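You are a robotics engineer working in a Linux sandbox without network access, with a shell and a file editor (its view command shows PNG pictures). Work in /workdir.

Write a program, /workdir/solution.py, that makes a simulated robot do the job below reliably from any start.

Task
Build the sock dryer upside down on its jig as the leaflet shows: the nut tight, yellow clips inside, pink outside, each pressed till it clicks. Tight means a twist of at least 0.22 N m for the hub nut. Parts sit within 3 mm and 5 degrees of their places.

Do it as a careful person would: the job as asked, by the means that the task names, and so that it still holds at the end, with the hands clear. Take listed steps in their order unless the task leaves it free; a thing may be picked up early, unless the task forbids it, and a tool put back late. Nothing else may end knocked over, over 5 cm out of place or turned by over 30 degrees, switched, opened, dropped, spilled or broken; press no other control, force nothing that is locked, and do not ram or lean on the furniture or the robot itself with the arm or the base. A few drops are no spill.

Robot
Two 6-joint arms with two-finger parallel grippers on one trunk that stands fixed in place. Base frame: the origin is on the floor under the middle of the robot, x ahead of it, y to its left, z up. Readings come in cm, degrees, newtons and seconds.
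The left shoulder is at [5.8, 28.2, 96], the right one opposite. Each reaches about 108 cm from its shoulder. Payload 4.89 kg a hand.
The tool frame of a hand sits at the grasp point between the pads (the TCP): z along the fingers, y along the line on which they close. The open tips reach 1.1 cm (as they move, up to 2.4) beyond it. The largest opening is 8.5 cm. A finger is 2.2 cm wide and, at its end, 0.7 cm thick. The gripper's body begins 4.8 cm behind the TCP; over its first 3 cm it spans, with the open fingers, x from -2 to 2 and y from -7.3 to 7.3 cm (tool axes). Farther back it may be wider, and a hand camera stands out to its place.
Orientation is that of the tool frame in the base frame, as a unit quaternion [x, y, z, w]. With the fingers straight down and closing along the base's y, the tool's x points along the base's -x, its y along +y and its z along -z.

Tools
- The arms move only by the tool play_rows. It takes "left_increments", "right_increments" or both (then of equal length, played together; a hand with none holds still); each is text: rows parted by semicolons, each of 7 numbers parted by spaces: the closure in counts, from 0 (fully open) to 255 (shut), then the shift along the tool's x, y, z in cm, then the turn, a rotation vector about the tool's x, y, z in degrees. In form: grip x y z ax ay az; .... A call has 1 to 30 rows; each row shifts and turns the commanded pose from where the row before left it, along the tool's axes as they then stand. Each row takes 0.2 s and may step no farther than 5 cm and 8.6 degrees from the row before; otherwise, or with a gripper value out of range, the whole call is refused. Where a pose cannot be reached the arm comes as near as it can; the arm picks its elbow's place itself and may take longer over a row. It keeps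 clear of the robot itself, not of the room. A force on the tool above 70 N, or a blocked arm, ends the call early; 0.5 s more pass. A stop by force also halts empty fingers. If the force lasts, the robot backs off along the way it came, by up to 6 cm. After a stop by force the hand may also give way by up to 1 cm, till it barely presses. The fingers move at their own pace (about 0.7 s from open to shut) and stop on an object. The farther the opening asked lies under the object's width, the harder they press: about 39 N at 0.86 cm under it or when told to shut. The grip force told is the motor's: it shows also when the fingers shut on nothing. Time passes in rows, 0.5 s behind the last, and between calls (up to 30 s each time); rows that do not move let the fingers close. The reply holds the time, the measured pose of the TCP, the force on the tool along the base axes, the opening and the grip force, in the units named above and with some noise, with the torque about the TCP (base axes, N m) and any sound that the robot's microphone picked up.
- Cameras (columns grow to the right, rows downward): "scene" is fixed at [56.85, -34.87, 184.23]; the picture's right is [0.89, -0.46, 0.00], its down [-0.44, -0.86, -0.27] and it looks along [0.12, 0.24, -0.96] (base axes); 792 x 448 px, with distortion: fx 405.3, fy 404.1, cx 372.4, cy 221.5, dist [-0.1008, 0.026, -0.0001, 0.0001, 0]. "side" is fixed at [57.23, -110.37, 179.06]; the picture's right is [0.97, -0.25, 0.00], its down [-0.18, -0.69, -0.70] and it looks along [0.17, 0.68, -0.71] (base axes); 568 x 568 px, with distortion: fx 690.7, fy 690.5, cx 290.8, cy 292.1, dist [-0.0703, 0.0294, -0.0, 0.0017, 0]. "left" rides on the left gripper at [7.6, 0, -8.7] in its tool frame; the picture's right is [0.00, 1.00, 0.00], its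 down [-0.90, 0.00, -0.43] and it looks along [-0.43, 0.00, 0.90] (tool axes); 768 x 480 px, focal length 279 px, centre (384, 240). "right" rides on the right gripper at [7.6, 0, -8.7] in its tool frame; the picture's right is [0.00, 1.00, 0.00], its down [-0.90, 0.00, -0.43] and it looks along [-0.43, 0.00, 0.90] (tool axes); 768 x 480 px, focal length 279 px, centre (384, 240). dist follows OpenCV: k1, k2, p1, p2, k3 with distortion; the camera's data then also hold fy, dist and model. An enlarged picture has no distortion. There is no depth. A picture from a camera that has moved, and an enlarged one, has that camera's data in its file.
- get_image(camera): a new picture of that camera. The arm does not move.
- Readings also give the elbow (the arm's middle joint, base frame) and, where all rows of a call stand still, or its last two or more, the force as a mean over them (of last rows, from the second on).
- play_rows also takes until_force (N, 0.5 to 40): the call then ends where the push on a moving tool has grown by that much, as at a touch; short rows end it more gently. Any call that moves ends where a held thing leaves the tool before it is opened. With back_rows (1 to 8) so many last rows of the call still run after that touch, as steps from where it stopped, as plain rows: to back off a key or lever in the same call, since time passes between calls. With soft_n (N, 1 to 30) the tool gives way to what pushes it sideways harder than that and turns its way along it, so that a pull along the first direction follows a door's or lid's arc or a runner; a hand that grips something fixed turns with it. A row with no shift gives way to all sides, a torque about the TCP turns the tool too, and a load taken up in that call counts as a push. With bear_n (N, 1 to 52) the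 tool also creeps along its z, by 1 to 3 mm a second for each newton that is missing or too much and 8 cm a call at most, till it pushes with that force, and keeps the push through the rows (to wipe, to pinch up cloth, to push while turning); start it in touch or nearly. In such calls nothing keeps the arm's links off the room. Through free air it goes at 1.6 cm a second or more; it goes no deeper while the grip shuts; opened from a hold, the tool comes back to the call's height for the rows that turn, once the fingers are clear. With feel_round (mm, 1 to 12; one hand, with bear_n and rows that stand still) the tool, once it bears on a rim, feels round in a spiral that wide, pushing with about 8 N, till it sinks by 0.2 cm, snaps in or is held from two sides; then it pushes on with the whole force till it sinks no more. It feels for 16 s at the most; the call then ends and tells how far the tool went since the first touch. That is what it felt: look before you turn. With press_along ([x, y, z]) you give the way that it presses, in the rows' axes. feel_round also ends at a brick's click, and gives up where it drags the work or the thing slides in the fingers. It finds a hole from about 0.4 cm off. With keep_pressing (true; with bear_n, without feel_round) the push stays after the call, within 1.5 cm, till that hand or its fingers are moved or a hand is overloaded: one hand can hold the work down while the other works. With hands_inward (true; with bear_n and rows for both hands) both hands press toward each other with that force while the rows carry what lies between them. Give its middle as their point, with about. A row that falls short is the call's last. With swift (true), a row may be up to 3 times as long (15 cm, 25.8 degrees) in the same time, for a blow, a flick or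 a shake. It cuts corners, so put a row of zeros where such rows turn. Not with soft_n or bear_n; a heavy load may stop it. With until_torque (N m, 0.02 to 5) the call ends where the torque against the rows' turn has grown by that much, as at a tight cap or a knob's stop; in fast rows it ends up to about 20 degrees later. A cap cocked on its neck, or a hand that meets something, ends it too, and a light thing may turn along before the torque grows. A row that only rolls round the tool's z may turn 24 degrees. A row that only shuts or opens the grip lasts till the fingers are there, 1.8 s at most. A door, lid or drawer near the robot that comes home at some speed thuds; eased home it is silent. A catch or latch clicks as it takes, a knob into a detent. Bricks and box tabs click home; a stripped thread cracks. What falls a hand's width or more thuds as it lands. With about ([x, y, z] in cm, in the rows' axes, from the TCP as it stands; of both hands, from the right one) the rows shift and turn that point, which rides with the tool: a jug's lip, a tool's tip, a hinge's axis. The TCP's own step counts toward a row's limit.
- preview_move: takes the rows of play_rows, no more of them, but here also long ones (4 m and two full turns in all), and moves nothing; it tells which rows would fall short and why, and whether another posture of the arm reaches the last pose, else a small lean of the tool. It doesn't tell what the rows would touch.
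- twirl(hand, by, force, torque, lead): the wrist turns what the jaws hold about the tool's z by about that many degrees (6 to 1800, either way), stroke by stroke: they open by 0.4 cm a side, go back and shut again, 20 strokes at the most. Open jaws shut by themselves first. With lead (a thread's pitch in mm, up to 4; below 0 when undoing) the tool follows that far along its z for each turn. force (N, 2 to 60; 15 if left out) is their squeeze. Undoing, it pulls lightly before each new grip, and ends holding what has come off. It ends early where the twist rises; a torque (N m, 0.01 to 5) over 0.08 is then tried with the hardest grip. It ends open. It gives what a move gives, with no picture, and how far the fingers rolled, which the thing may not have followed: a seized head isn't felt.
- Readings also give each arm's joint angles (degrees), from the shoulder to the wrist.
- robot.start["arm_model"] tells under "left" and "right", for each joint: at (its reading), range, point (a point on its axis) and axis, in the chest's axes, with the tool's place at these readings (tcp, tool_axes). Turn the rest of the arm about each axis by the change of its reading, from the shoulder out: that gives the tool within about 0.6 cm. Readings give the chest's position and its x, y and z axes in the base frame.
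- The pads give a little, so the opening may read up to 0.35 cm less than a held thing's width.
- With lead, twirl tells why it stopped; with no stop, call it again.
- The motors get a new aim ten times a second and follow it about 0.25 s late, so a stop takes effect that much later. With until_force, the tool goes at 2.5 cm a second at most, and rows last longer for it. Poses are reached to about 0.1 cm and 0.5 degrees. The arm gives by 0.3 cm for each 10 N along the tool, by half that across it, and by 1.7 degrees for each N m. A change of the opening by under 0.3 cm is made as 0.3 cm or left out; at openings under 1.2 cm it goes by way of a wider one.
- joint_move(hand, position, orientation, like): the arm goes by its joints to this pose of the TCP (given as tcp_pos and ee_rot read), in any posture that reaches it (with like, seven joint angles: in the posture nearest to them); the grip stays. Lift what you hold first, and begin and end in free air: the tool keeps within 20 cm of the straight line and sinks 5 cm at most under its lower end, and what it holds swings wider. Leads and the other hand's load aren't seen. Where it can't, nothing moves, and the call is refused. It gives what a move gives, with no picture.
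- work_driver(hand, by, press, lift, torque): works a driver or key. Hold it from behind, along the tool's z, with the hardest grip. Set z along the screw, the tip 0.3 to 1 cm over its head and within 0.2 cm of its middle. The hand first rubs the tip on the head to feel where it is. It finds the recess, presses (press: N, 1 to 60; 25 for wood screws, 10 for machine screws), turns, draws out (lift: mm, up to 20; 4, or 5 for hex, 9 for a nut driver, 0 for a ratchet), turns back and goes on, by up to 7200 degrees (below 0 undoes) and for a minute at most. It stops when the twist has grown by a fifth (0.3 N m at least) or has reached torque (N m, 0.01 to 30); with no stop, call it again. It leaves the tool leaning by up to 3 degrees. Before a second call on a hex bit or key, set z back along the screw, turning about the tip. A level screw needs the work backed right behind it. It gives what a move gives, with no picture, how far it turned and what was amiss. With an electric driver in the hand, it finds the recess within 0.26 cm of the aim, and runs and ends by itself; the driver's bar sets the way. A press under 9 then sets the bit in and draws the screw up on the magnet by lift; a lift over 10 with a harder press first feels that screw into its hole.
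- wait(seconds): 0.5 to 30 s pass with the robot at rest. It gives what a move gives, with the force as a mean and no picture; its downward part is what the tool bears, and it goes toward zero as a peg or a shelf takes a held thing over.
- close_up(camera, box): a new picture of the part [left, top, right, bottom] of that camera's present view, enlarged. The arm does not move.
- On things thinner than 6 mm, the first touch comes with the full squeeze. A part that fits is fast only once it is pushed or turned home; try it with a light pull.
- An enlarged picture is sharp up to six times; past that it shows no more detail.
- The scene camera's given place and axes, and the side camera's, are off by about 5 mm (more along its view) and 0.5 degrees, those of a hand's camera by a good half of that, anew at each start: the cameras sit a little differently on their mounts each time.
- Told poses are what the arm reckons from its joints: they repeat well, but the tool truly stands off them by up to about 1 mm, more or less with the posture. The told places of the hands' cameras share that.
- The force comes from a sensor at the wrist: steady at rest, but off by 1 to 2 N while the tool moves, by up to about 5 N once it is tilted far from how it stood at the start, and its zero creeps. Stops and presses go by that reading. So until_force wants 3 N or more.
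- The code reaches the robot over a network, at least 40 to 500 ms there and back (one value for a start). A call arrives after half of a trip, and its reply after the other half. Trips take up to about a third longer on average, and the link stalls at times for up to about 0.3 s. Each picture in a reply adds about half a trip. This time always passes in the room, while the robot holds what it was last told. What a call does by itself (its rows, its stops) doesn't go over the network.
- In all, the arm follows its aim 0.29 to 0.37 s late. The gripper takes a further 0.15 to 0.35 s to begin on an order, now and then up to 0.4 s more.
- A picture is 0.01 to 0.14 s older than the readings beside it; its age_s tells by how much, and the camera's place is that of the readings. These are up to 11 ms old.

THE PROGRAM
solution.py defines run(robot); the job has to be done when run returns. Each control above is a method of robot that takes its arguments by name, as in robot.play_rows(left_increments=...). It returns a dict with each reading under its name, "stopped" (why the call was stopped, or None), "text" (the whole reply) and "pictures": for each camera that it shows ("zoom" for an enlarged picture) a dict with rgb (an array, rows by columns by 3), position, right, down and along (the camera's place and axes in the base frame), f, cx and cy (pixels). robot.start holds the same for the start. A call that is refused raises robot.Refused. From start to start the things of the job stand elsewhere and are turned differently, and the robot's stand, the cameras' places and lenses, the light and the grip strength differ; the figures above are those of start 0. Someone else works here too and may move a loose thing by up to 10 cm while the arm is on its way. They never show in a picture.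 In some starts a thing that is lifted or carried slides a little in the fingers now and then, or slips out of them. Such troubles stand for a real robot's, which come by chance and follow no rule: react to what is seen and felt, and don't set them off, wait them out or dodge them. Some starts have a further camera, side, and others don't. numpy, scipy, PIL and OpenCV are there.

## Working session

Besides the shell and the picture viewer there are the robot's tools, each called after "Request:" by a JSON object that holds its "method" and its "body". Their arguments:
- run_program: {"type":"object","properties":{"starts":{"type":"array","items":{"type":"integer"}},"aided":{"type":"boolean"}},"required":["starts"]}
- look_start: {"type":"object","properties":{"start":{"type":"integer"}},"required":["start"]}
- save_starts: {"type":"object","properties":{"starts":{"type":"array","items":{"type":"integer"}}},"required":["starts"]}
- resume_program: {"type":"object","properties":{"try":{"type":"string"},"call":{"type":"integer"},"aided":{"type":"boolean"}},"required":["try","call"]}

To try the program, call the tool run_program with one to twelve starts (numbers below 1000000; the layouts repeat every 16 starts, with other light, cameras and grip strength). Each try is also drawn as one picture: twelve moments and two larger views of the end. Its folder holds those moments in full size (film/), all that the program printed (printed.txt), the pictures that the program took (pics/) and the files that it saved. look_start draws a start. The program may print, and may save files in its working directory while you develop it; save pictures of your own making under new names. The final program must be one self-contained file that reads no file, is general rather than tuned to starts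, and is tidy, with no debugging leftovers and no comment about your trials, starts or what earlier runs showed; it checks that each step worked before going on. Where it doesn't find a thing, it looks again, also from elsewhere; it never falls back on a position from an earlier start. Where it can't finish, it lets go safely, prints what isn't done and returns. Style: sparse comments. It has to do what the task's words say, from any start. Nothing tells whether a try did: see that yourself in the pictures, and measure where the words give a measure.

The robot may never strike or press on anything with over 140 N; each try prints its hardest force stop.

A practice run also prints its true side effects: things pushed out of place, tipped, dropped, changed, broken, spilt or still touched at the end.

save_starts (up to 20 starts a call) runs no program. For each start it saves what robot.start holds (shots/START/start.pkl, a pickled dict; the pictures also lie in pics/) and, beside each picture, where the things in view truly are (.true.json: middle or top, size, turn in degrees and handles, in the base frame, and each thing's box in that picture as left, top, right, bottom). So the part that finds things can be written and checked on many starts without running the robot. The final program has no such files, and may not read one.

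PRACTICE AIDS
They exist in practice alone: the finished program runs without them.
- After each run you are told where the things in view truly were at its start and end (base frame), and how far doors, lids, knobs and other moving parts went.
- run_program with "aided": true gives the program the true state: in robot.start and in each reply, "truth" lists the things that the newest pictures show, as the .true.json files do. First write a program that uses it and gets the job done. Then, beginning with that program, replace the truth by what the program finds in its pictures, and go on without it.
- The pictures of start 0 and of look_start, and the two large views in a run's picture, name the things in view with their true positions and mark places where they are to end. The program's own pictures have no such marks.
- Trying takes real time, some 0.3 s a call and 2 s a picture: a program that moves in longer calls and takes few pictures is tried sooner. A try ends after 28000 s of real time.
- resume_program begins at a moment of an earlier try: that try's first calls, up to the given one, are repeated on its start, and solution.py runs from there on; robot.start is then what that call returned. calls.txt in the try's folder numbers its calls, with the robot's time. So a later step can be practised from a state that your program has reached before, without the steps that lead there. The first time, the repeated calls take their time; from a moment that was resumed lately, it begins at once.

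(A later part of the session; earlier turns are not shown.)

```bash
cd /workdir && sed -n 1180,1640p final.py
```

```text
    def room(self, without=None):
        """The table counts as a little lower than it is, as fingertips must come close to it."""
        boxes = [slab(self.jig, (60, 120), -0.85),
                 slab(self.jig, (0, 0), HUB_TOP, HUB_RADIUS), slab(self.jig, (0, 0), STUD_TOP, STUD_RADIUS),
                 slab(self.jig @ flat(6.7, 0, 0), (0.4, 1.2), 1.9), slab(self.jig @ flat(6, 0, 0), (2.5, HOOK_WIRE), 1.5)]
        boxes += [slab(self.jig @ flat(HOOK_MIDDLE, 0, 0, yaw) @ flat(HOOK_RADIUS, 0, 0), (HOOK_WIRE, 0.8), 1.5)
                  for yaw in range(-160, 100, 32)]
        for spoke in SPOKES[:3]:
            boxes += [slab(self.jig @ flat(0, 0, 0, spoke - 30), (PLATE_HALF, PLATE_HALF / np.sqrt(3)), PLATE_TOP),
                      slab(self.jig @ flat(0, 0, 0, spoke), (16.2, 0.68), RIB_TOP)]
        boxes += [slab(block, BLOCK_HALF, BLOCK_TOP) for block in self.blocks]
        if self.leaflet is not None:
            boxes += [box(self.leaflet @ pose(turn=(0, LEAFLET_LEAN, 0)), (4, 0, LEAFLET_LENGTH / 2),
                          (4, LEAFLET_HALF, LEAFLET_LENGTH / 2 + 0.5), 0.6)]
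        return Room(boxes + [piece for part in self.parts if part is not without for piece in part.boxes()])

    def seats(self, kind, jig, spoke):
        """The poses in which a part is in its place."""
        if kind == "arm":
            return [jig @ flat(0, 0, 0, spoke) @ flat(PIN_CIRCLE, 0, RIB_TOP)]
        if kind == "nut":
            return [jig @ flat(0, 0, RIB_TOP + ARM_TOP, yaw) for yaw in range(0, 360, 30)]
        arm = jig @ inv(self.jig) @ self.built("arm")[spoke].pose
        return [arm @ flat(SOCKET_AT[kind], 0, COLLAR_TOP - PEG_LENGTH, yaw) for yaw in (0, 180)]

    def meetings(self, part, sign):
        """Poses in which a hand can hold out an arm so that the other hand gets it a quarter turn nearer to upright."""
        places = [self.jig @ pose((-8, 0, 7), (-45 * sign, 0, 0)) @ flat(0, 0, -0.7, yaw) @ part.resting() for yaw in (0, 180)]
        return [place for place in places if place[:3, 2] @ (0, -sign, 1) > -0.7]

    def holes(self):
        return [block @ flat(x, y, BLOCK_TOP - PEG_LENGTH) for block in self.blocks for x, y in BLOCK_HOLES]

    def free_holes(self, part):
        """Holes and sockets in which a clip can stand for a new grip."""
        places = [hole @ flat(0, 0, 0, yaw) for hole in self.holes() for yaw in range(0, 360, 45 if part.fallen else 180)]
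        if not part.fallen:
            places += [seat for spoke in self.built("arm") for seat in self.seats(part.kind, self.jig, spoke)]
        room = self.room(without=part)
        return [place for place in places if room.gap(placed(place, part.balls()[1:]) + (0, 0, 0.8, 0)) > 0.5]

    def free_table(self, part, resting):
        """Places on the table where a part can be put down with room round it."""
        room, found = self.room(without=part), []
        for x in np.arange(-14, 8, 3.5):
            for y in np.arange(-49, 50, 3.5):
                for yaw in range(0, 360, 90):
                    place = self.jig @ flat(x, y, 0, yaw) @ resting
                    balls = placed(place, part.balls())
                    if apply(inv(self.jig), balls[:, :3])[:, 0].min() > -18 and room.gap(balls + (0, 0, 2.1, 2.0)) > 0.4:
                        found.append(place)
        return found


def awkwardness(room, side, T, kind):
    """The cost of gripping or letting go at a tool pose; endless where that can't be done."""
    if T[2, 2] > -0.45 or not reaches(side, T) or not reaches(side, raised(T, HOVER[kind]), 0.3):
        return np.inf
    if apply(T, fingertips(kind))[:, 2].min() < TABLE + 0.05:
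        return np.inf
    gap = room.clearance(side, T, hand_balls(OPENING[kind]))
    return np.inf if gap < 0.15 else 6 * max(0.0, 0.7 - gap) + max(0.0, 1.5 - gap) / 2


def goal_costs(room, side, kind, grip, goals):
    """What each of the goals (pairs of a pose and a spoke, or None for a stand) costs with a grip."""
    hold = squared(kind, grip)
    for place, spoke in goals:
        yield awkwardness(room, side, place @ hold, kind) if spoke is None or firm(kind, grip) else np.inf


def best_grip(room, side, part, goals):
    """The cost, the grip and the goal for moving a part in one go."""
    best = (np.inf, None, None)
    for cost, grip in GRIPS[part.kind]:
        if cost >= best[0] or cost >= 5 and part.kind in SOCKET_AT and not part.fallen:
            break
        cost += awkwardness(room, side, part.pose @ grip, part.kind)
        if cost < best[0] and (not part.fallen or room.nothing_between(part.pose @ grip, OPENING[part.kind])):
            for more, goal in zip(goal_costs(room, side, part.kind, grip, goals), goals):
                more += distance(goal[0] @ grip, part.pose @ grip) / 15
                if cost + more < best[0]:
                    best = (cost + more, grip, goal)
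    return best


def stepping_stones(room, part, places, goals):
    """Those of the places from which a hand can take a part on to one of its goals, which are given by side."""
    usable = [(side, grip) for side in goals for cost, grip in GRIPS[part.kind] if (cost <= 3 or part.kind in SOCKET_AT)
              and any(more < 4.5 for more in goal_costs(room, side, part.kind, grip, goals[side]))]
    found = []
    for place in sorted(places, key=lambda place: distance(place, part.pose)):
        if len(found) < 40 and any(awkwardness(room, side, place @ grip, part.kind) < 4.5 for side, grip in usable):
            found.append((place, None))
    return found


# ---------------------------------------------------------------- moving about and finding things

class Lookout(World):
    def __init__(self, robot):
        super().__init__()
        self.robot = robot
        self.hands = [Hand(robot, "left"), Hand(robot, "right")]
        self.scene_shift, self.overview = np.eye(4), None
        self.empty_places, self.last_seen, self.puzzles = [], {}, 0

    def travel(self, hand, goal, margin=1.2):
        if posture(hand.side, goal)[0] < -1:
            raise Trouble(f"the {hand.side} hand can't reach that far")
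        for _ in range(2):
            balls = hand_balls(max(hand.opening, hand.width))
            if hand.part:
                balls = np.vstack([balls, placed(hand.held, hand.part.balls())])
            stops = [goal] if self.jig is None else self.room(hand.part).route(hand.side, hand.pose, goal, balls, margin)
            if not hand.move(*stops, settle=1):
                raise Trouble(f"the {NAME[hand.part.kind]} slipped out" if hand.part and "left the tool" in hand.stopped
                              else f"the {hand.side} hand was stopped on its way")
            if is_near(hand.pose, goal, 1, 3):
                return
        raise Trouble(f"the {hand.side} hand fell short")

    def park(self, hand):
        if not hand.is_at_rest():
            self.travel(hand, hand.rest, 2.5)

    def go(self, hand, goal):
        """Goes by a clear way, with the other hand at rest."""
        self.park(self.other(hand))
        self.travel(hand, goal)

    def other(self, hand):
        return self.hands[hand is self.hands[0]]

    def nearest_hand(self, point):
        return self.hands[int(point[1] < 0)]

    def look_at(self, hand, point, size=None, turn=None):
        """Brings the hand's camera over a point, or with `turn` to a side of it, as far as the arm reaches."""
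        yaw = np.degrees(np.arctan2(point[1] - hand.sign * SHOULDER_Y, point[0] - SHOULDER_X))
        room = self.room()
        for tilt, away in ((0, 15), (15, 15), (30, 15), (40, 20), (45, 28), (50, 38)):
            T = tool((0, 0, 0), yaw, tilt) @ flat(0, 0, 0, turn or 0)
            T = shifted(T, point - apply(T, (3.4 if turn is None else -1, 0, away)))
            if reaches(hand.side, T) and room.clearance(hand.side, T, hand_balls(hand.width)) > 2:
                self.go(hand, T)
                return hand.look(point, size)
        raise Trouble("no place to look from")

    def scene(self, at=None, size=None):
        """A picture from the scene camera; with `at`, enlarged to about `size` cm around that point."""
        for hand in self.hands:
            self.park(hand)
        if at is None:
            self.overview = view = View(self.robot.get_image(camera="scene")["pictures"]["scene"])
        else:
            corners = self.overview.project(at + np.array(rings((size / 2, 0))))
            box = np.clip([corners.min(0), corners.max(0)], 0, self.overview.size).astype(int)
            view = View(self.robot.close_up(camera="scene", box=box.ravel().tolist())["pictures"]["zoom"])
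        view.camera = self.scene_shift @ view.told
        return view

    def overviews(self):
        """Pictures of the table: the scene camera's and then, as long as more are wanted, the hands' from high up."""
        yield self.scene()
        for yaw in (0, 25):
            for hand in self.hands:
                self.go(hand, tool((64, (8 + yaw) * hand.sign, 112), yaw * hand.sign, 30))
                yield hand.look()

    def find_jig(self):
        for view in self.overviews():
            for place in search_jig(view):
                place, fit = fit_pose([view], JIG_EDGES, place, reaches=COARSE)
                if fit.share(OUTLINE) > 0.4:
                    return place
        raise Trouble("the jig isn't in sight")

    def find_leaflet(self, view):
        fits = [fit_pose([view], LEAFLET_EDGES, place, reaches=(2, 1, 0.6, 0.3)) for place in search_leaflet(view)
                if distance(place, self.jig) < 55]
        leaflet, fit = max(fits, key=lambda entry: entry[1].share(), default=(None, None))
        return leaflet if fit and fit.share() > 0.55 else None

    def find_blocks(self):
        blocks = []
        for view in self.overviews():
            for place in search_blocks(view):
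                place, fit = fit_pose([view], tagged(BLOCK_EDGES, OUTLINE), place, reaches=COARSE)
                if fit.share() > 0.4 and all(distance(place, other) > PLATE_HALF for other in blocks + [self.jig]):
                    blocks.append(place)
            if len(blocks) >= len(SOCKET_AT):
                break
        return blocks

    def find_fixtures(self):
        self.jig = seen = self.find_jig()
        self.leaflet = self.find_leaflet(self.overview)
        for hand in self.hands:
            self.calibrate(hand)
        self.jig = self.hands[0].jig
        self.scene_shift = self.jig @ inv(seen) @ self.scene_shift
        if self.leaflet is not None:
            self.leaflet = self.jig @ inv(seen) @ self.leaflet
        self.blocks = self.find_blocks()
        if not self.blocks:
            raise Trouble("the blocks of clips aren't in sight")
        self.list_parts(self.overview)

    def calibrate(self, hand):
        """Finds how the hand's camera sits, and where the jig is for this hand, from four sides."""
        hub, views = self.jig[:3, 3], []
        over = hub + (-3, 4 * hand.sign, 16)
        for T in (tool(over, 100 * hand.sign), tool(over), tool(over, -100 * hand.sign),
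                  tool(hub + (3, -2 * hand.sign, 13), -25 * hand.sign, 25)):
            self.go(hand, within_reach(hand.side, T))
            views.append(hand.look())
        items = [(view, JIG_EDGES,
                  lambda x, told=view.told: inv(told @ pose(x[:3], x[3:6])) @ self.jig @ flat(x[6], x[7], 0, x[8]))
                 for view in views]
        fit = Fit(items, np.zeros(9), [0.4] * 6 + [2, 2, 3], (2.5, 1.2, 0.6, 0.3, 0.15, 0.08))
        if fit.share() < 0.5:
            raise Trouble("the jig doesn't look as it should")
        hand.correction = pose(fit.x[:3], fit.x[3:6])
        hand.jig = self.jig @ flat(fit.x[6], fit.x[7], 0, fit.x[8])

    def on_leaflet(self, view, point):
        if self.leaflet is None:
            return False
        board = inv(self.leaflet @ pose(turn=(0, LEAFLET_LEAN, 0)))
        eye, at = apply(board, [view.camera[:3, 3], point])
        _, y, z = eye + (at - eye) * eye[0] / (eye[0] - at[0])
        return at[0] > 0 and abs(y) < LEAFLET_HALF and 0 < z < LEAFLET_LENGTH

    def list_parts(self, view):
        """Adds what lies loose and isn't listed, the likeliest first."""
        found = []
        for score, place in search_arms(view):
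            place, fit = fit_pose([view], ARM_EDGES, place, reaches=COARSE[1:])
            found.append((score + fit.share(OUTLINE, END), Part("arm", place)))
        for score, place in search_nuts(view)[:12]:
            place, fit = fit_pose([view], NUT_EDGES, place, reaches=COARSE[:3])
            found.append((2 * fit.share(), Part("nut", place)))
        for place in self.holes():
            found += [(1 + clip_shows(view, place, kind).mean(), Part(kind, place)) for kind in SOCKET_AT]
        for score, part in sorted(found, key=lambda entry: -entry[0]):
            taken = [other.middle() for other in self.parts if other.kind == part.kind] + self.empty_places
            if score > 1.3 and len(self.of_kind(part.kind)) < COUNT[part.kind] and not self.on_leaflet(view, part.middle()) \
                    and all(np.linalg.norm((point - part.middle())[:2]) > 1.5 for point in taken):
                self.parts.append(part)

    def hide_parts(self, view, kinds, but=None, margin=0.2):
        for part in self.parts:
            place = next((hand.pose @ hand.held for hand in self.hands if hand.part is part), part.pose)
            corners = apply(place, part.corners(margin))
            if part.kind in kinds and part is not but and apply(inv(view.camera), corners)[:, 2].min() > 2:
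                view.hide(corners)
        return view

    def lose(self, part):
        self.parts = [other for other in self.parts if other is not part]
        self.last_seen[part.kind] = part.middle()
        return Trouble(f"the {NAME[part.kind]} isn't where it was")

    def locate(self, part):
        """Looks at a loose arm or nut from close by."""
        view = self.look_at(self.nearest_hand(part.middle()), part.middle(), 24)
        region = dict(middle=part.middle(), half=(14, 14))
        if part.kind == "arm":
            guesses = [place @ flat(ARM_MIDDLE, 0, 0, turn) @ flat(-ARM_MIDDLE, 0, 0)
                       for _, place in search_arms(view, **region) for turn in (0, 180)]
        else:
            guesses = [place for _, place in search_nuts(view, **region)]
        fits = [fit_pose([view], part_edges(part.kind), place, reaches=COARSE[1:] + (0.08,)) for place in guesses
                if np.linalg.norm(Part(part.kind, place).middle() - part.middle()) < 2.5]
        place, fit = max(fits, key=lambda entry: entry[1].share(), default=(None, None))
        if not fit or fit.share() < 0.5 or part.kind == "arm" and is_wrong_side_up([view], place):
            self.empty_places.append(part.middle())
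            raise self.lose(part)
        part.pose = place

    def inspect(self, kind, spot):
        """Looks from three sides for a part that may lie anyhow."""
        hand = self.nearest_hand(spot)
        views = [self.hide_parts(self.look_at(hand, spot, 20, turn + (0, 35, -35)[self.puzzles % 3]), {kind, *SOCKET_AT})
                 for turn in (-115, 0, 115)]
        place, fit = fit_fallen(views, kind, spot, self.room())
        if not fit or fit.share() < (0.37 if kind in SOCKET_AT else 0.5):
            self.puzzles += 1
            return False
        if kind == "arm" and is_wrong_side_up(views, place):
            place = place @ pose((0, 0, ARM_TOP), (180, 0, 0))
        part = Part(kind, place)
        for other in self.built(kind).values():
            apart = np.linalg.norm(other.middle() - part.middle())
            if apart < (3 if kind in SOCKET_AT else 0.9) and abs(other.along() @ part.along()) > 0.95:
                return False
        part.fallen = True
        part.settle()
        self.parts.append(part)
        return True

    def find_again(self, kind):
        """Looks for a missing part where it was last, then in the scene picture, then all over the table."""
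        last = self.last_seen.pop(kind, None)
        places = [] if last is None else [np.array([*last[:2], TABLE])]
        tried = []
        for place in places + [None] + [apply(self.jig, (x, y, 0)) for y in (0, 28, -28, 50, -50) for x in (-10, 12)]:
            view = self.scene() if place is None else self.look_at(self.nearest_hand(place), place)
            spots = search_spots(self.hide_parts(view, {kind}, margin=0.7), kind)
            spots = [spot for spot in spots if not self.on_leaflet(view, spot) and spot[0] < self.jig[0, 3] + 32]
            for spot in spots[:3]:
                if all(np.linalg.norm(spot - other) > 3 for other in tried):
                    tried.append(spot)
                    if self.inspect(kind, spot):
                        return
        raise Trouble(f"no {NAME[kind]} in sight")

    def measure(self, hand, part, reaches=FINE):
        """Makes sure of a resting part from where the hand is."""
        view = hand.look(part.middle(), 14 if part.kind == "arm" else 9)
        if part.fallen:
            self.hide_parts(view, {part.kind, *SOCKET_AT}, but=part)
        standing = part.kind in SOCKET_AT and lean_of(part.pose) < 12
        spread = (0.3, 0.3, 0.02, 1, 1, 4) if standing else (0.1, 0.1, 0.02, 0.05, 0.05, 3) if part.fallen else LEVEL
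        place, fit = fit_pose([view], part_edges(part.kind, PEG if standing else None), part.pose, spread, reaches,
                              pose(part.middle()))
        if fit.share() < (0.42 if part.kind == "arm" and not part.fallen else 0.3):
            raise self.lose(part)
        part.pose = place

    def measure_held(self, hand, views):
        """Finds how the part sits in the fingers. Returns whether it has slid down or swung in them."""
        kind, before = hand.part.kind, hand.pose @ hand.held
        contact = hand.contact()
        spread = {"arm": (0.4, 0.08, 0.1, 1.5, 3, 1),
                  "nut": (0.3, 0.3, 0.05, 1, 1, 0.05)}.get(kind, (0.1, 0.06, 0.08, 0.4, 2, 0.5))
        place, fit = fit_pose(views, part_edges(kind), before, spread, frame=contact)
        has_slid = False
        if fit.share() < 0.88:
            guesses = [contact @ pose((0, 0, -slide), (0, swing, 0)) @ inv(contact) @ before
                       for swing in range(-12, 13, 4) for slide in (0.15, 0.45, 0.75)]
            spread = (0.3, 0.15, 0.3, 1.5, 4, 1.5) if kind == "arm" else (0.03, 0.06, 0.3, 0.4, 4, 0.5)
            slid = best_fit(views, kind, guesses, spread, lambda guess: contact, (FINE, FINE[2:]))
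            has_slid = rating(kind, *slid) > rating(kind, place, fit) + 5 + 0.15 * len(fit.good)
            if has_slid:
                place, fit = slid
        if fit.share() < (0.3 if kind == "nut" else 0.45):
            raise Trouble(f"the {NAME[kind]} isn't in the hand as it should be")
        hand.held = inv(hand.pose) @ place
        return has_slid

    def measure_jig(self, hand, views):
        edges = JIG_EDGES if len(self.built("arm")) < 6 else tagged(JIG_EDGES, OUTLINE)
        jig, fit = fit_pose(views, edges, hand.jig, (0.2, 0.2, 0.02, 0.05, 0.05, 0.3))
        return jig

    def measure_hole(self, hand, views, place):
        """Finds a socket by its arm, or a hole by its block, and notes where that is now."""
        bases = [(np.linalg.norm(arm.middle() - place[:3, 3]), arm.pose, ARM_EDGES, (0.12, 0.12, 0.02, 0.05, 0.05, 2))
                 for arm in self.built("arm").values()]
        bases += [(distance(block, place), block, BLOCK_EDGES, LEVEL) for block in self.blocks]
        _, base, edges, spread = min(bases, key=lambda entry: entry[0])
        guess = hand.jig @ inv(self.jig) @ base
        found, fit = fit_pose(views, edges, guess, spread, (0.8,) + FINE)
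        if fit.share() < 0.3:
            return place
        base[:] = self.jig @ inv(hand.jig) @ found
        return found @ inv(guess) @ place

    def measure_dryer(self):
        """Looks at the whole dryer from above. Returns how far each arm is turned off its slot."""
        view = self.hide_parts(self.scene(self.jig[:3, 3], 36), SOCKET_AT)
        jig, _ = fit_pose([view], tagged(JIG_EDGES, OUTLINE), self.jig, (0.3, 0.3, 0.3, 0.05, 0.05, 0.3))
        view.camera = self.jig @ inv(jig) @ view.camera
        local = inv(view.camera) @ self.jig

        def hub(x):
            return flat(x[0], x[1], 0, x[2])

        def arm(x, k):
            return self.seats("arm", hub(x), SPOKES[k])[0] @ flat(0, 0, 0, x[3 + k])

        sides = tagged(ARM_EDGES[ARM_EDGES[:, 0] > 2.2], OUTLINE, END)
        items = [(view, HOOK_EDGES, lambda x: local @ hub(x)),
                 (view, NUT_EDGES, lambda x: local @ self.seats("nut", hub(x), 0)[0])]
        items += [(view, sides, lambda x, k=k: local @ arm(x, k)) for k in range(6)]
        spread = [0.2, 0.2, 2] + [3] * 6
        fits = [Fit(items, [0] * 3 + [swing] * 6, spread, (0.8,) + FINE) for swing in (-4, 0, 4)]
        swings = [max(fits, key=lambda fit: fit.good[fit.owners == 2 + k].sum()).x[3 + k] for k in range(6)]
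        fit = Fit(items, [0] * 3 + swings, spread, FINE)
        if fit.share() < 0.4:
            raise Trouble("the dryer doesn't look as it should")
        for k, spoke in enumerate(SPOKES):
            self.built("arm")[spoke].pose = self.jig @ arm(fit.x, k)
        for kind in SOCKET_AT:
            for spoke, clip in self.built(kind).items():
                clip.pose = self.seats(kind, self.jig, spoke)[0]
                if clip_shows(view, clip.pose, kind).max() < 0.3:
                    raise self.lose(clip)
        return dict(zip(SPOKES, fit.x[3:]))


# ---------------------------------------------------------------- the job

NUT_TORQUE, NUT_PITCH = 0.38, 0.2
PRESS_LIMIT = 52.0
OFF_SLOT, OFF_RIB = 1.15, 0.25
MEETING = "meeting"


class Job(Lookout):
    def __init__(self, robot):
        super().__init__(robot)
        self.tight = self.fumbled = False
        self.swings, self.straight_with = [], 0
        self.tried, self.doubts = [], []

    # ---- picking up and putting down

    def choose(self, parts, goals):
        options = []
        for part in parts:
            for hand in self.hands:
                cost, grip, goal = best_grip(self.room(part), hand.side, part, goals[hand.side])
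                options.append((cost + 1.5 * hand.is_at_rest(), part, hand, grip, goal))
        return min(options, key=lambda option: option[0])

    def goals(self, hand, part, spokes):
        if part.kind == "arm" and lean_of(part.pose) > 45:
            return [(place, MEETING) for place in self.meetings(part, hand.sign)]
        return [(seat, spoke) for spoke in spokes for seat in self.seats(part.kind, hand.jig, spoke)]

    def plan(self, parts, spokes):
        """The part, hand, grip and goal for the plainest move into place, or else to a stand on the way there."""
        part, kind = parts[0], parts[0].kind
        goals = {hand.side: self.goals(hand, part, spokes) for hand in self.hands}
        cost, *choice = self.choose(parts, goals)
        for in_holes in (kind in SOCKET_AT, False):
            if cost == np.inf:
                places = self.free_holes(part) if in_holes else self.free_table(part, part.resting())
                goals = dict.fromkeys(goals, stepping_stones(self.room(part), part, places, goals))
                cost, *choice = self.choose(parts, goals)
        return choice if cost < np.inf else None

    def next_move(self, kind, spokes):
        """Plans for a part that has fallen, if it can be had, or else for the others."""
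        if not self.loose(kind):
            self.find_again(kind)
        others = [part for part in self.loose(kind) if not part.fallen]
        for part in self.loose(kind):
            if part.fallen:
                fumbled, self.fumbled = self.fumbled, False
                move = self.plan([part], spokes)
                if (fumbled or not move) and kind != "nut" and self.dislodge(part):
                    raise Trouble(f"the {NAME[kind]} lay awkwardly and must be laid down anew")
                if move:
                    return move
        if others and kind not in SOCKET_AT:
            others = [min(others, key=lambda part: (part.middle()[1] > 0, part.middle()[0]))]
            self.locate(others[0])
```

```bash
cd /workdir && sed -n 1640,2090p final.py
```

```text
            self.locate(others[0])
        move = others and self.plan(others, spokes)
        if others and not move and kind == "arm" and self.dislodge(others[0]):
            raise Trouble("the arm lay awkwardly and must be laid down anew")
        if not move:
            self.puzzles += 1
            self.lose((others or self.loose(kind))[0])
            raise Trouble(f"no grip for the {NAME[kind]}")
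        return move

    def hover(self, hand, part, grip):
        hand.opening = OPENING[part.kind]
        self.go(hand, raised(part.pose @ grip, HOVER[part.kind]))

    def reach_down(self, hand, T, kind):
        hand.move(raised(T, HOVER[kind] - 0.5))
        hand.move(T, until_force=5)
        if distance(hand.pose, T) > 0.35:
            raise Trouble(f"the fingers met something by the {NAME[kind]}")

    def pinch(self, hand, kind):
        hand.set_opening(SHUT)
        if not -0.4 < hand.width - HELD_WIDTH[kind] < 0.9:
            raise Trouble(f"the fingers missed the {NAME[kind]}")

    def take(self, hand, part):
        """Shuts the fingers, which draws the part to their middle and lays its faces against the pads."""
        self.pinch(hand, part.kind)
        held = inv(hand.pose) @ part.pose
        x, _, z = apply(inv(part.pose), hand.contact()[:3, 3])
        at = apply(held, (x, 0, 0.6) if part.kind == "arm" else (0, 0, z))
        face = max(np.vstack([held[:3, :3].T, -held[:3, :3].T]), key=lambda normal: normal[1])
        turn = np.degrees(np.cross(face, (0, 1, 0))) * (part.kind != "nut")
        hand.part, hand.held = part, pose(at * (1, 0, 1), turn) @ shifted(held, -at)

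    def pick(self, hand, part, grip):
        self.hover(hand, part, grip)
        self.measure(hand, part, (0.8,) + FINE)
        try:
            self.reach_down(hand, part.pose @ grip, part.kind)
            if not part.fallen:
                self.measure(hand, part)
            self.take(hand, part)
        except Trouble:
            self.fumbled = part.fallen
            self.lose(part)
            raise
        if not hand.rise(1.5, step=0.75):
            raise Trouble(f"the {NAME[part.kind]} didn't come up")
        if part.kind not in SOCKET_AT:
            self.check_held(hand)

    def roomy_way(self, room, ways):
        """The first new way (pose, opening, step) that leaves room for a hand, or else the least tight, with that hand."""
        best, widest = None, -0.4
        for T, opening, step in ways:
            if any(np.linalg.norm(step - other_step) < 0.1 and (step.any() or is_near(T, other, 0.6, 11))
                   for other, other_step in self.tried):
                continue
            path = [shifted(T, share * step) for share in np.linspace(0, 1, 5 if step.any() else 1)]
            first = self.nearest_hand(T[:3, 3])
            for hand in (first, self.other(first)):
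                gap = min(room.clearance(hand.side, at, hand_balls(opening)) for at in path)
                if gap > widest and all(reaches(hand.side, raised(at, height), 0.3) for at in path for height in (0, 8.5)):
                    best, widest = (hand, T, opening, step), gap
            if widest > 0.05:
                break
        return best

    def dislodge(self, part):
        """Draws or lifts out a part that lies too far or too tightly for a proper grip. Returns whether there was a way."""
        room = self.room(part)
        means = [tight_pinches(room, part), rakes(room, part)]
        way = self.roomy_way(room, itertools.chain(pulls(room, part), *means[::-1 if len(self.tried) % 2 else 1]))
        if not way:
            return False
        hand, T, opening, step = way
        hand.opening = opening
        self.tried.append((T, step))
        self.go(hand, raised(T, 4))
        hand.move(raised(T, 2.5), settle=1)
        hand.move(T, until_force=5)
        if step.any():
            hand.move(shifted(hand.pose, step), step=0.5, until_force=6)
            hand.move(shifted(hand.pose, -0.3 * step / np.linalg.norm(step)))
            hand.rise(4, step=1.5)
            part.pose = shifted(part.pose, step / 2)
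            self.lose(part)
        else:
            hand.set_opening(max(SHUT, opening - 2.2))
            hand.part, hand.held = part, inv(hand.pose) @ part.pose
            hand.rise(1.5, step=0.75)
            hand.opening = SHUT
            hand.rise(7, step=1.5)
        return True

    def check_held(self, hand):
        point = apply(hand.pose @ hand.held, (3, 0, 0.6) if hand.part.kind == "arm" else (0, 0, 2))
        has_slid = self.measure_held(hand, [hand.look(point, 12)])
        if hand.part.kind == "nut" and (has_slid or lean_of(hand.part.pose) > 4):
            raise Trouble("the nut sits askew in the fingers")

    def let_go(self, hand, kind):
        hand.part = None
        hand.set_opening(OPENING[kind])
        hand.rise(HOVER[kind], step=1.5, settle=1)

    def offset(self, hand, place):
        """How far the held part is from a place, along the base axes."""
        if hand.is_empty():
            raise Trouble(f"the {NAME[hand.part.kind]} slipped out")
        return (hand.pose @ hand.held)[:3, 3] - place[:3, 3]

    def spare_place(self, hand):
        """A free place on the table for what the hand holds, or None."""
        part = hand.part
        part.pose = hand.pose @ hand.held
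        upright = part.kind in SOCKET_AT and lean_of(part.pose) < 45
        level = Part(part.kind, pose(turn=Rotation.align_vectors([UP], [-hand.pose[:3, 2]])[0].as_matrix()) @ part.pose)
        resting = np.eye(4) if upright else level.resting()
        lowest = apply(resting @ inv(hand.held), fingertips(part.kind))[:, 2].min()
        places = self.free_table(part, raised(resting, max(0.0, 0.15 - lowest)))
        room, hold = self.room(part), inv(hand.held)
        costs = [awkwardness(room, hand.side, place @ hold, part.kind) + distance(place @ hold, hand.pose) / 15
                 for place in places]
        return places[int(np.argmin(costs))] if min(costs, default=np.inf) < np.inf else None

    def put_down(self, hand, place):
        part = hand.part
        self.go(hand, raised(place, 2) @ inv(hand.held))
        hand.move(raised(place, -0.2) @ inv(hand.held), until_force=4)
        part.pose, part.fallen = place, lean_of(place) > 45
        self.let_go(hand, part.kind)

    def lower_into(self, hand, seat, rim):
        """Lowers the held part past a rim, feeling round where it catches. Returns whether it went in squarely."""
        is_clip = hand.part.kind in SOCKET_AT
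        for height in (rim + 0.5, rim + 0.25):
            hand.move(raised(seat, height) @ inv(hand.held), settle=1)
        hand.free_force, hand.heard = hand.force, ""
        hand.move(raised(seat, -0.3) @ inv(hand.held), step=0.2, until_force=6)
        for radius in (0.07, 0.13, 0.2, 0.3):
            height = self.offset(hand, seat)[2]
            if height < 0.3:
                break
            if radius > 0.15 and is_clip and height > rim - 0.25:
                hand.play([hand.pose] * 2, bear_n=6, feel_round=4, press_along=hand.downward())
            else:
                middle = raised(seat, height) @ inv(hand.held)
                if height < rim - 0.08:
                    middle[:2, 3] = hand.pose[:2, 3] + hand.push()[:2] / STIFFNESS[:2]
                circle = [shifted(middle, radius * heading(angle)) for angle in range(0, 390, 30)]
                hand.play(circle + [middle] * 2, bear_n=4, press_along=hand.downward())
        x, y, height = self.offset(hand, seat)
        return "snap" in hand.heard or height < 0.45 and not (is_clip and np.hypot(x, y) > 0.27)

    def insert(self, hand, place):
        """Brings a held arm or clip over its place, looks at both and lowers it in. Returns the place as seen."""
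        kind = hand.part.kind
        for _ in range(3):
            if kind == "arm":
                seat = self.aim_arm(hand, place)
            else:
                seat = place = self.aim_clip(hand, place)
            if self.lower_into(hand, seat, HUB_TOP - RIB_TOP if kind == "arm" else PEG_LENGTH):
                return seat
            hand.rise(1)
        raise Trouble(f"the {NAME[kind]} doesn't go into its place")

    # ---- arms

    def add_arm(self):
        part, hand, grip, (place, spoke) = self.next_move("arm", [spoke for spoke in SPOKES if spoke not in self.built("arm")])
        self.pick(hand, part, grip)
        if spoke is None:
            return self.put_down(hand, place)
        if spoke == MEETING:
            return self.hand_over(hand, place)
        part.pose = seat = self.insert(hand, place)
        part.fallen = False
        self.let_go(hand, "arm")
        self.measure(hand, part, (0.8,) + FINE)
        if distance(part.pose, seat) > 0.3:
            raise self.lose(part)
        part.pose, part.spoke = self.jig @ inv(hand.jig) @ part.pose, spoke

    def aim_arm(self, hand, place):
        self.go(hand, raised(place, 2.6) @ inv(hand.held))
        views = [hand.look(), hand.look(apply(place, (0.5, 0, 1.5)), 8)]
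        self.measure_held(hand, views)
        return self.measure_jig(hand, views) @ inv(hand.jig) @ place

    def hand_over(self, giver, place):
        """Passes an arm to the other hand, which lays it down a quarter turn nearer to upright."""
        part, taker = giver.part, self.other(giver)
        self.go(giver, place @ inv(giver.held))
        self.check_held(giver)
        giver.move(place @ inv(giver.held), settle=1)
        part.pose = taker.jig @ inv(giver.jig) @ giver.pose @ giver.held
        spot = 9.7 if inv(giver.held)[0, 3] < ARM_MIDDLE else 4.0
        frame = pose(apply(part.pose, (spot, 0, 0.6)), self.jig[:3, :3] @ rot((-45 * taker.sign, 0, 0)))
        grip = frame @ pinch(0, -0.4, "arm", 0, 0)
        taker.opening = OPENING["arm"] + 0.6
        self.travel(taker, grip @ flat(0, 0, -9))
        taker.move(grip @ flat(0, 0, -2.5))
        taker.move(grip, until_force=5)
        try:
            self.take(taker, part)
        except Trouble:
            taker.set_opening(OPENING["arm"])
            taker.move(grip @ flat(0, 0, -9))
            raise
        giver.part = None
        giver.set_opening(OPENING["arm"])
        giver.move(giver.pose @ flat(0, 0, -9), step=1.5)
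        self.park(giver)
        self.check_held(taker)
        place = self.spare_place(taker)
        if place is None:
            raise Trouble("no free place for the arm")
        self.put_down(taker, place)

    # ---- the nut

    def add_nut(self):
        part, hand, grip, (place, spoke) = self.next_move("nut", [0])
        self.pick(hand, part, grip)
        if spoke is None:
            return self.put_down(hand, place)
        self.go(hand, raised(place, 2.8) @ inv(hand.held))
        self.check_held(hand)
        for height in (1.9, 1.6):
            hand.move(raised(place, height) @ inv(hand.held), settle=1)
        hand.move(raised(place, 0.6) @ inv(hand.held), step=0.2, until_force=4)
        part.pose, hand.part = shifted(place, self.offset(hand, place)), None
        self.twirl(hand, 400)
        part.spoke, part.fallen = 0, False
        self.let_go(hand, "nut")

    def twirl(self, hand, by):
        """Runs the nut down. Returns whether the twist rose."""
        hand.read(self.robot.twirl(hand=hand.side, by=by, lead=10 * NUT_PITCH, force=15, torque=0.08))
        hand.opening = OPENING["nut"]
        return "rose" in hand.text

    def turn_nut(self):
        part = self.built("nut")[0]
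        hand = min(self.hands, key=lambda hand: distance(hand.pose, part.pose))
        seat = self.seats("nut", hand.jig, 0)[0]
        upright = [grip for cost, grip in GRIPS["nut"] if cost == 0]
        grip = min(upright, key=lambda grip: abs(posture(hand.side, seat @ grip)[1] + 40))
        hand.opening = OPENING["nut"]
        self.go(hand, raised(seat @ grip, HOVER["nut"]))
        place, fit = fit_pose([hand.look(apply(seat, (0, 0, 1)), 10)], NUT_EDGES, raised(seat, part.pose[2, 3] - seat[2, 3]),
                              (0.06, 0.06, 1, 1, 1, 0.05), (0.8,) + FINE)
        if fit.share() < 0.35:
            raise self.lose(part)
        part.pose, height = place, max(0.0, place[2, 3] - seat[2, 3])
        self.reach_down(hand, raised(seat @ grip, height), "nut")
        if height > 0.12 and not self.twirl(hand, 720):
            part.pose = raised(seat, max(0.0, height - 2 * NUT_PITCH))
        else:
            hand.move(seat @ grip, until_force=5)
            self.tighten(hand)
            part.pose = seat
        self.let_go(hand, "nut")

    def tighten(self, hand):
        """Turns on slowly with the hardest grip till the wrist feels the twist."""
        hand.wait()
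        rest, peak, turned = hand.torque[2], 0.0, 0.0
        self.pinch(hand, "nut")
        while peak < NUT_TORQUE and posture(hand.side, hand.pose)[1] < ROLL_LIMIT - 20 and turned < 200:
            step = 4 if turned > 5 and peak < 0.08 else 2
            hand.play([hand.pose @ flat(0, 0, 0, step)])
            peak, turned = max(peak, hand.torque[2] - rest), turned + step
        self.tight = peak > 0.32

    # ---- clips

    def add_clip(self, kind):
        spoke = max((spoke for spoke in SPOKES if spoke not in self.built(kind)),
                    key=lambda spoke: self.seats(kind, self.jig, spoke)[0][0, 3])
        part, hand, grip, (place, spoke) = self.next_move(kind, [spoke])
        self.pick(hand, part, grip)
        if lean_of(place) > 45:
            return self.put_down(hand, place)
        part.pose = self.insert(hand, place)
        part.fallen = False
        clicked = spoke is not None and self.press(hand)
        self.let_go(hand, kind)
        if clicked:
            part.spoke = spoke
        else:
            self.measure(hand, part)
        if spoke is not None and not clicked:
            part.spoke = spoke
            self.doubts.append(f"a {NAME[kind]} stands in its socket, but no click was heard")

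    def aim_clip(self, hand, place):
        """Looks from a height at which nothing hides the clip's peg."""
        room = self.room(hand.part)
        for height in (2, 3.5, 5, 6.5):
            over = raised(place, height)
            sight = np.linspace(over[:3, 3], (over @ inv(hand.held) @ hand.mount())[:3, 3], 30)
            if room.gap(np.column_stack([sight, np.zeros(30)])) > 0.5:
                break
        self.go(hand, over @ inv(hand.held))
        views = [hand.look(), hand.look(apply(over, (0, 0, 2.5)), 12)]
        self.measure_held(hand, [self.hide_parts(view, {hand.part.kind}, but=hand.part) for view in views][1:])
        return self.measure_hole(hand, [self.hide_parts(view, SOCKET_AT) for view in views], place)

    def press(self, hand):
        """Presses straight down, harder step by step, with a new grip if need be. Returns whether the clip clicked."""
        start = hand.pose
        for _ in range(3):
            while "snap" not in hand.heard and hand.push()[2] < PRESS_LIMIT and start[2, 3] - hand.pose[2, 3] < 0.8:
                side = 0.7 * hand.push()[:2] / STIFFNESS[:2]
                if not hand.play([shifted(hand.pose, (*side, -0.6 if hand.push()[2] < 10 else -0.3))] * 2):
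                    break
            hand.ease()
            if "snap" in hand.heard:
                return True
            hand.set_opening(OPENING[hand.part.kind])
            hand.move(start, settle=1)
            self.pinch(hand, hand.part.kind)
        return False

    # ---- lining up

    def straighten(self):
        """Checks the dryer, and swings back the arm that the nut or a hand has dragged farthest out of line."""
        swings = self.measure_dryer()
        misses = {spoke: apply(inv(self.jig @ flat(0, 0, 0, spoke)) @ arm.pose, (SOCKET_AT["pink"], 0, 0))[1]
                  for spoke, arm in self.built("arm").items()}
        spoke = max(SPOKES, key=lambda spoke: max(abs(swings[spoke]) / OFF_SLOT, abs(misses[spoke]) / OFF_RIB))
        if abs(swings[spoke]) > OFF_SLOT or abs(misses[spoke]) > OFF_RIB:
            if len(self.swings) < 16:
                turn = -(swings[spoke] + np.degrees(misses[spoke] / SOCKET_AT["pink"])) / 2
                shortfalls = [wanted for other, wanted in self.swings + [(spoke, turn)] if other == spoke][1:]
                self.swings.append((spoke, turn))
                return self.swing(spoke, turn + np.clip(0.25 * np.sign(turn) + 0.7 * sum(shortfalls), -1.5, 1.5))
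            if self.built("pink"):
                self.doubts.append(f"an arm is {abs(swings[spoke]):.1f} degrees out of line")
        self.swings, self.straight_with = [], self.built_count()

    def swing(self, spoke, turn):
        """Turns an arm about its pin, by its outer part or by its pink clip."""
        arm = self.built("arm")[spoke]
        handle = self.built("pink").get(spoke, arm)
        room = self.room(handle)
        options = [(cost + awkwardness(room, hand.side, handle.pose @ grip, handle.kind) + 1.5 * hand.is_at_rest(), hand, grip)
                   for hand in self.hands for cost, grip in GRIPS[handle.kind]
                   if firm(handle.kind, grip) and (inv(arm.pose) @ handle.pose @ grip)[0, 3] > 8]
        cost, hand, grip = min(options, key=lambda option: option[0])
        if cost == np.inf:
            raise Trouble("no grip to line up an arm")
        self.hover(hand, handle, grip)
        place = hand.jig @ inv(self.jig) @ handle.pose
        self.reach_down(hand, place @ grip, handle.kind)
        self.pinch(hand, handle.kind)
        motion = arm.pose @ flat(0, 0, 0, turn) @ inv(arm.pose)
        hand.move(motion @ place @ grip, step=0.1, settle=2, until_force=12)
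        for part in [arm] + [self.built(kind)[spoke] for kind in SOCKET_AT if spoke in self.built(kind)]:
            part.pose = motion @ part.pose
        self.let_go(hand, handle.kind)

    # ---- the whole job

    def free(self, hand):
        """Sets down what the hand holds, however it sits in the fingers, and draws the hand clear."""
        hand.wait()
        part = hand.part
        if part and not hand.is_empty():
            place = self.spare_place(hand)
            if place is not None:
                self.go(hand, raised(place, 4) @ inv(hand.held))
            hand.rise(TABLE - 1.5 - apply(hand.pose @ hand.held, part.corners(0))[:, 2].min(), until_force=4)
        if part:
            part.pose, hand.part = hand.pose @ hand.held, None
            self.lose(part)
        if hand.opening == SHUT:
            hand.set_opening(max(hand.width + 1, 2.4))
        if hand.pose[2, 3] < TABLE + 9:
            hand.rise(4, step=1.5)

    def recover(self):
        """Frees the hands, and brings the list of loose parts up to date."""
        dropped = [hand.part.kind for hand in self.hands if hand.part]
        for hand in self.hands:
            self.free(hand)
        if self.tight:
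            self.measure_dryer()
        for kind in dropped:
            self.find_again(kind)
        self.list_parts(self.scene())
        for kind in list(self.last_seen):
            if len(self.of_kind(kind)) < COUNT[kind]:
                self.find_again(kind)
        self.last_seen.clear()

    def built_count(self):
        return sum(part.spoke is not None for part in self.parts)

    def steps_left(self):
        steps = [(self.blocks, "finding the jig and the clips", self.find_fixtures),
                 (len(self.built("arm")) == 6, "the arms", self.add_arm),
                 (self.built("nut"), "the hub nut", self.add_nut),
                 (self.tight, "tightening the nut", self.turn_nut),
                 (self.straight_with or self.built("yellow"), "lining up the arms", self.straighten),
                 (len(self.built("yellow")) == 6, "the yellow clips", lambda: self.add_clip("yellow")),
                 (len(self.built("pink")) == 6, "the pink clips", lambda: self.add_clip("pink")),
                 (self.straight_with == sum(COUNT.values()), "the last check", self.straighten)]
        return [(name, step) for done, name, step in steps if not done]

    def build(self):
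        troubles = 0
        for _ in range(150):
            if not self.steps_left() or troubles > 19:
                break
            try:
                if troubles and self.blocks:
                    self.recover()
                self.steps_left()[0][1]()
                troubles = 0
            except (Trouble, ValueError, self.robot.Refused) as trouble:
                print(f"Trouble: {trouble}.")
                troubles += 1

    def finish(self):
        for hand in self.hands:
            try:
                self.free(hand)
                self.park(hand)
            except (Trouble, ValueError, self.robot.Refused) as trouble:
                print(f"Trouble: {trouble}.")
        missing = [name for name, _ in self.steps_left()] + self.doubts
        print("Not done: " + "; ".join(missing) + "." if missing else "The dryer is built.")


def run(robot):
    job = Job(robot)
    try:
        job.build()
    finally:
        job.finish()
```

```bash
cd /workdir && cat mk.sh t1.py t2.py; ls src; wc -l src/*; cat rp.py | head -60; cat ed.py; ls runs/055_start113/pics | head -12; cat sm.sh
```

```text
#!/bin/bash
# usage: mk.sh main.py [state.pkl]
cd /workdir
cat src/[a-z]_*.py src/dev_rec.py > solution.py
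if [ -n "$2" ]; then echo "STATE='$(base64 -w0 $2)'" >> solution.py; fi
cat $1 >> solution.py
python3 -m py_compile solution.py
def main(robot):
    job=Job(robot)
    job.build();job.finish()
def main(robot):
    job=restore(robot,STATE)
    job.recover()
    job.build();job.finish()
a_core.py
b_parts.py
b_search.py
c_hand.py
d_room.py
dev_rec.py
e_world.py
f_look.py
g_job.py
   306 src/a_core.py
   115 src/b_parts.py
   262 src/b_search.py
   198 src/c_hand.py
   281 src/d_room.py
    62 src/dev_rec.py
   113 src/e_world.py
   322 src/f_look.py
   513 src/g_job.py
  2172 total
"""replay(run, patch): runs a try's own solution.py on its logged replies"""
import pickle, os, sys
class Done(BaseException): pass
class Replay:
    class Refused(Exception): pass
    def __init__(s, run, upto=None):
        s.start, s.log = pickle.load(open(run + '/log.pkl', 'rb')); s.n = 0; s.upto = upto or len(s.log)
    def __getattr__(s, name):
        def g(**k):
            if s.n >= s.upto: raise Done()
            n, kk, r = s.log[s.n]; s.n += 1
            assert n == name, (s.n, n, name)
            if 'truth' in r: s.truth = r['truth']
            return r
        return g
def replay(run, patch=None, upto=None):
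    run = os.path.abspath(run); here = os.getcwd(); os.makedirs('/tmp/rp', exist_ok=True); os.chdir('/tmp/rp')
    G = {}; exec(compile(open(run + '/solution.py').read(), 'sol', 'exec'), G)
    G['checkpoint'] = lambda job: None
    robot = Replay(run, upto)
    if patch: patch(G, robot)
    try: G['main'](robot)
    except Done: pass
    os.chdir(here)
    return G
def sub(f,a,b):
    p='/workdir/src/'+f;s=open(p).read();assert s.count(a)==1,(f,a,s.count(a));open(p,'w').write(s.replace(a,b))
def between(f,a,b,new):
    p='/workdir/src/'+f;s=open(p).read();i=s.index(a);j=s.index(b,i) if b else len(s);open(p,'w').write(s[:i]+new+s[j:])
000_left.json
000_left.png
000_right.json
000_right.png
000_scene.json
000_scene.png
000_side.json
000_side.png
003_scene.json
003_scene.png
006_left.json
006_left.png
#!/bin/bash
# summary of runs
for d in "$@"; do echo "== $d: $(tail -1 $d/printed.txt | cut -c1-100) snaps $(grep -c 'heard: snap' $d/log.txt | awk '{print $1/2}') grip $(grep -m1 -A3 '^held' $d/log.txt | grep -o 'w 1[.0-9]* [.0-9]*' | head -1)"
grep "TROUBLE\|Error\|^tight\|left the tool" $d/log.txt | cut -c1-130
echo "stirs: $(grep '^stir' $d/log.txt | awk '{print $2}' | sort | uniq -c | tr -s ' \n' ' ') press: $(grep '^pressed' $d/log.txt | sed 's/\].*//' | awk '{printf "%d ", $NF}')"
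echo "dryer checks: $(grep -c ^dryer $d/log.txt); last $(grep ^dryer $d/log.txt | tail -1 | sed "s/\].*//") $(grep ^misses $d/log.txt | tail -1)"
done
```

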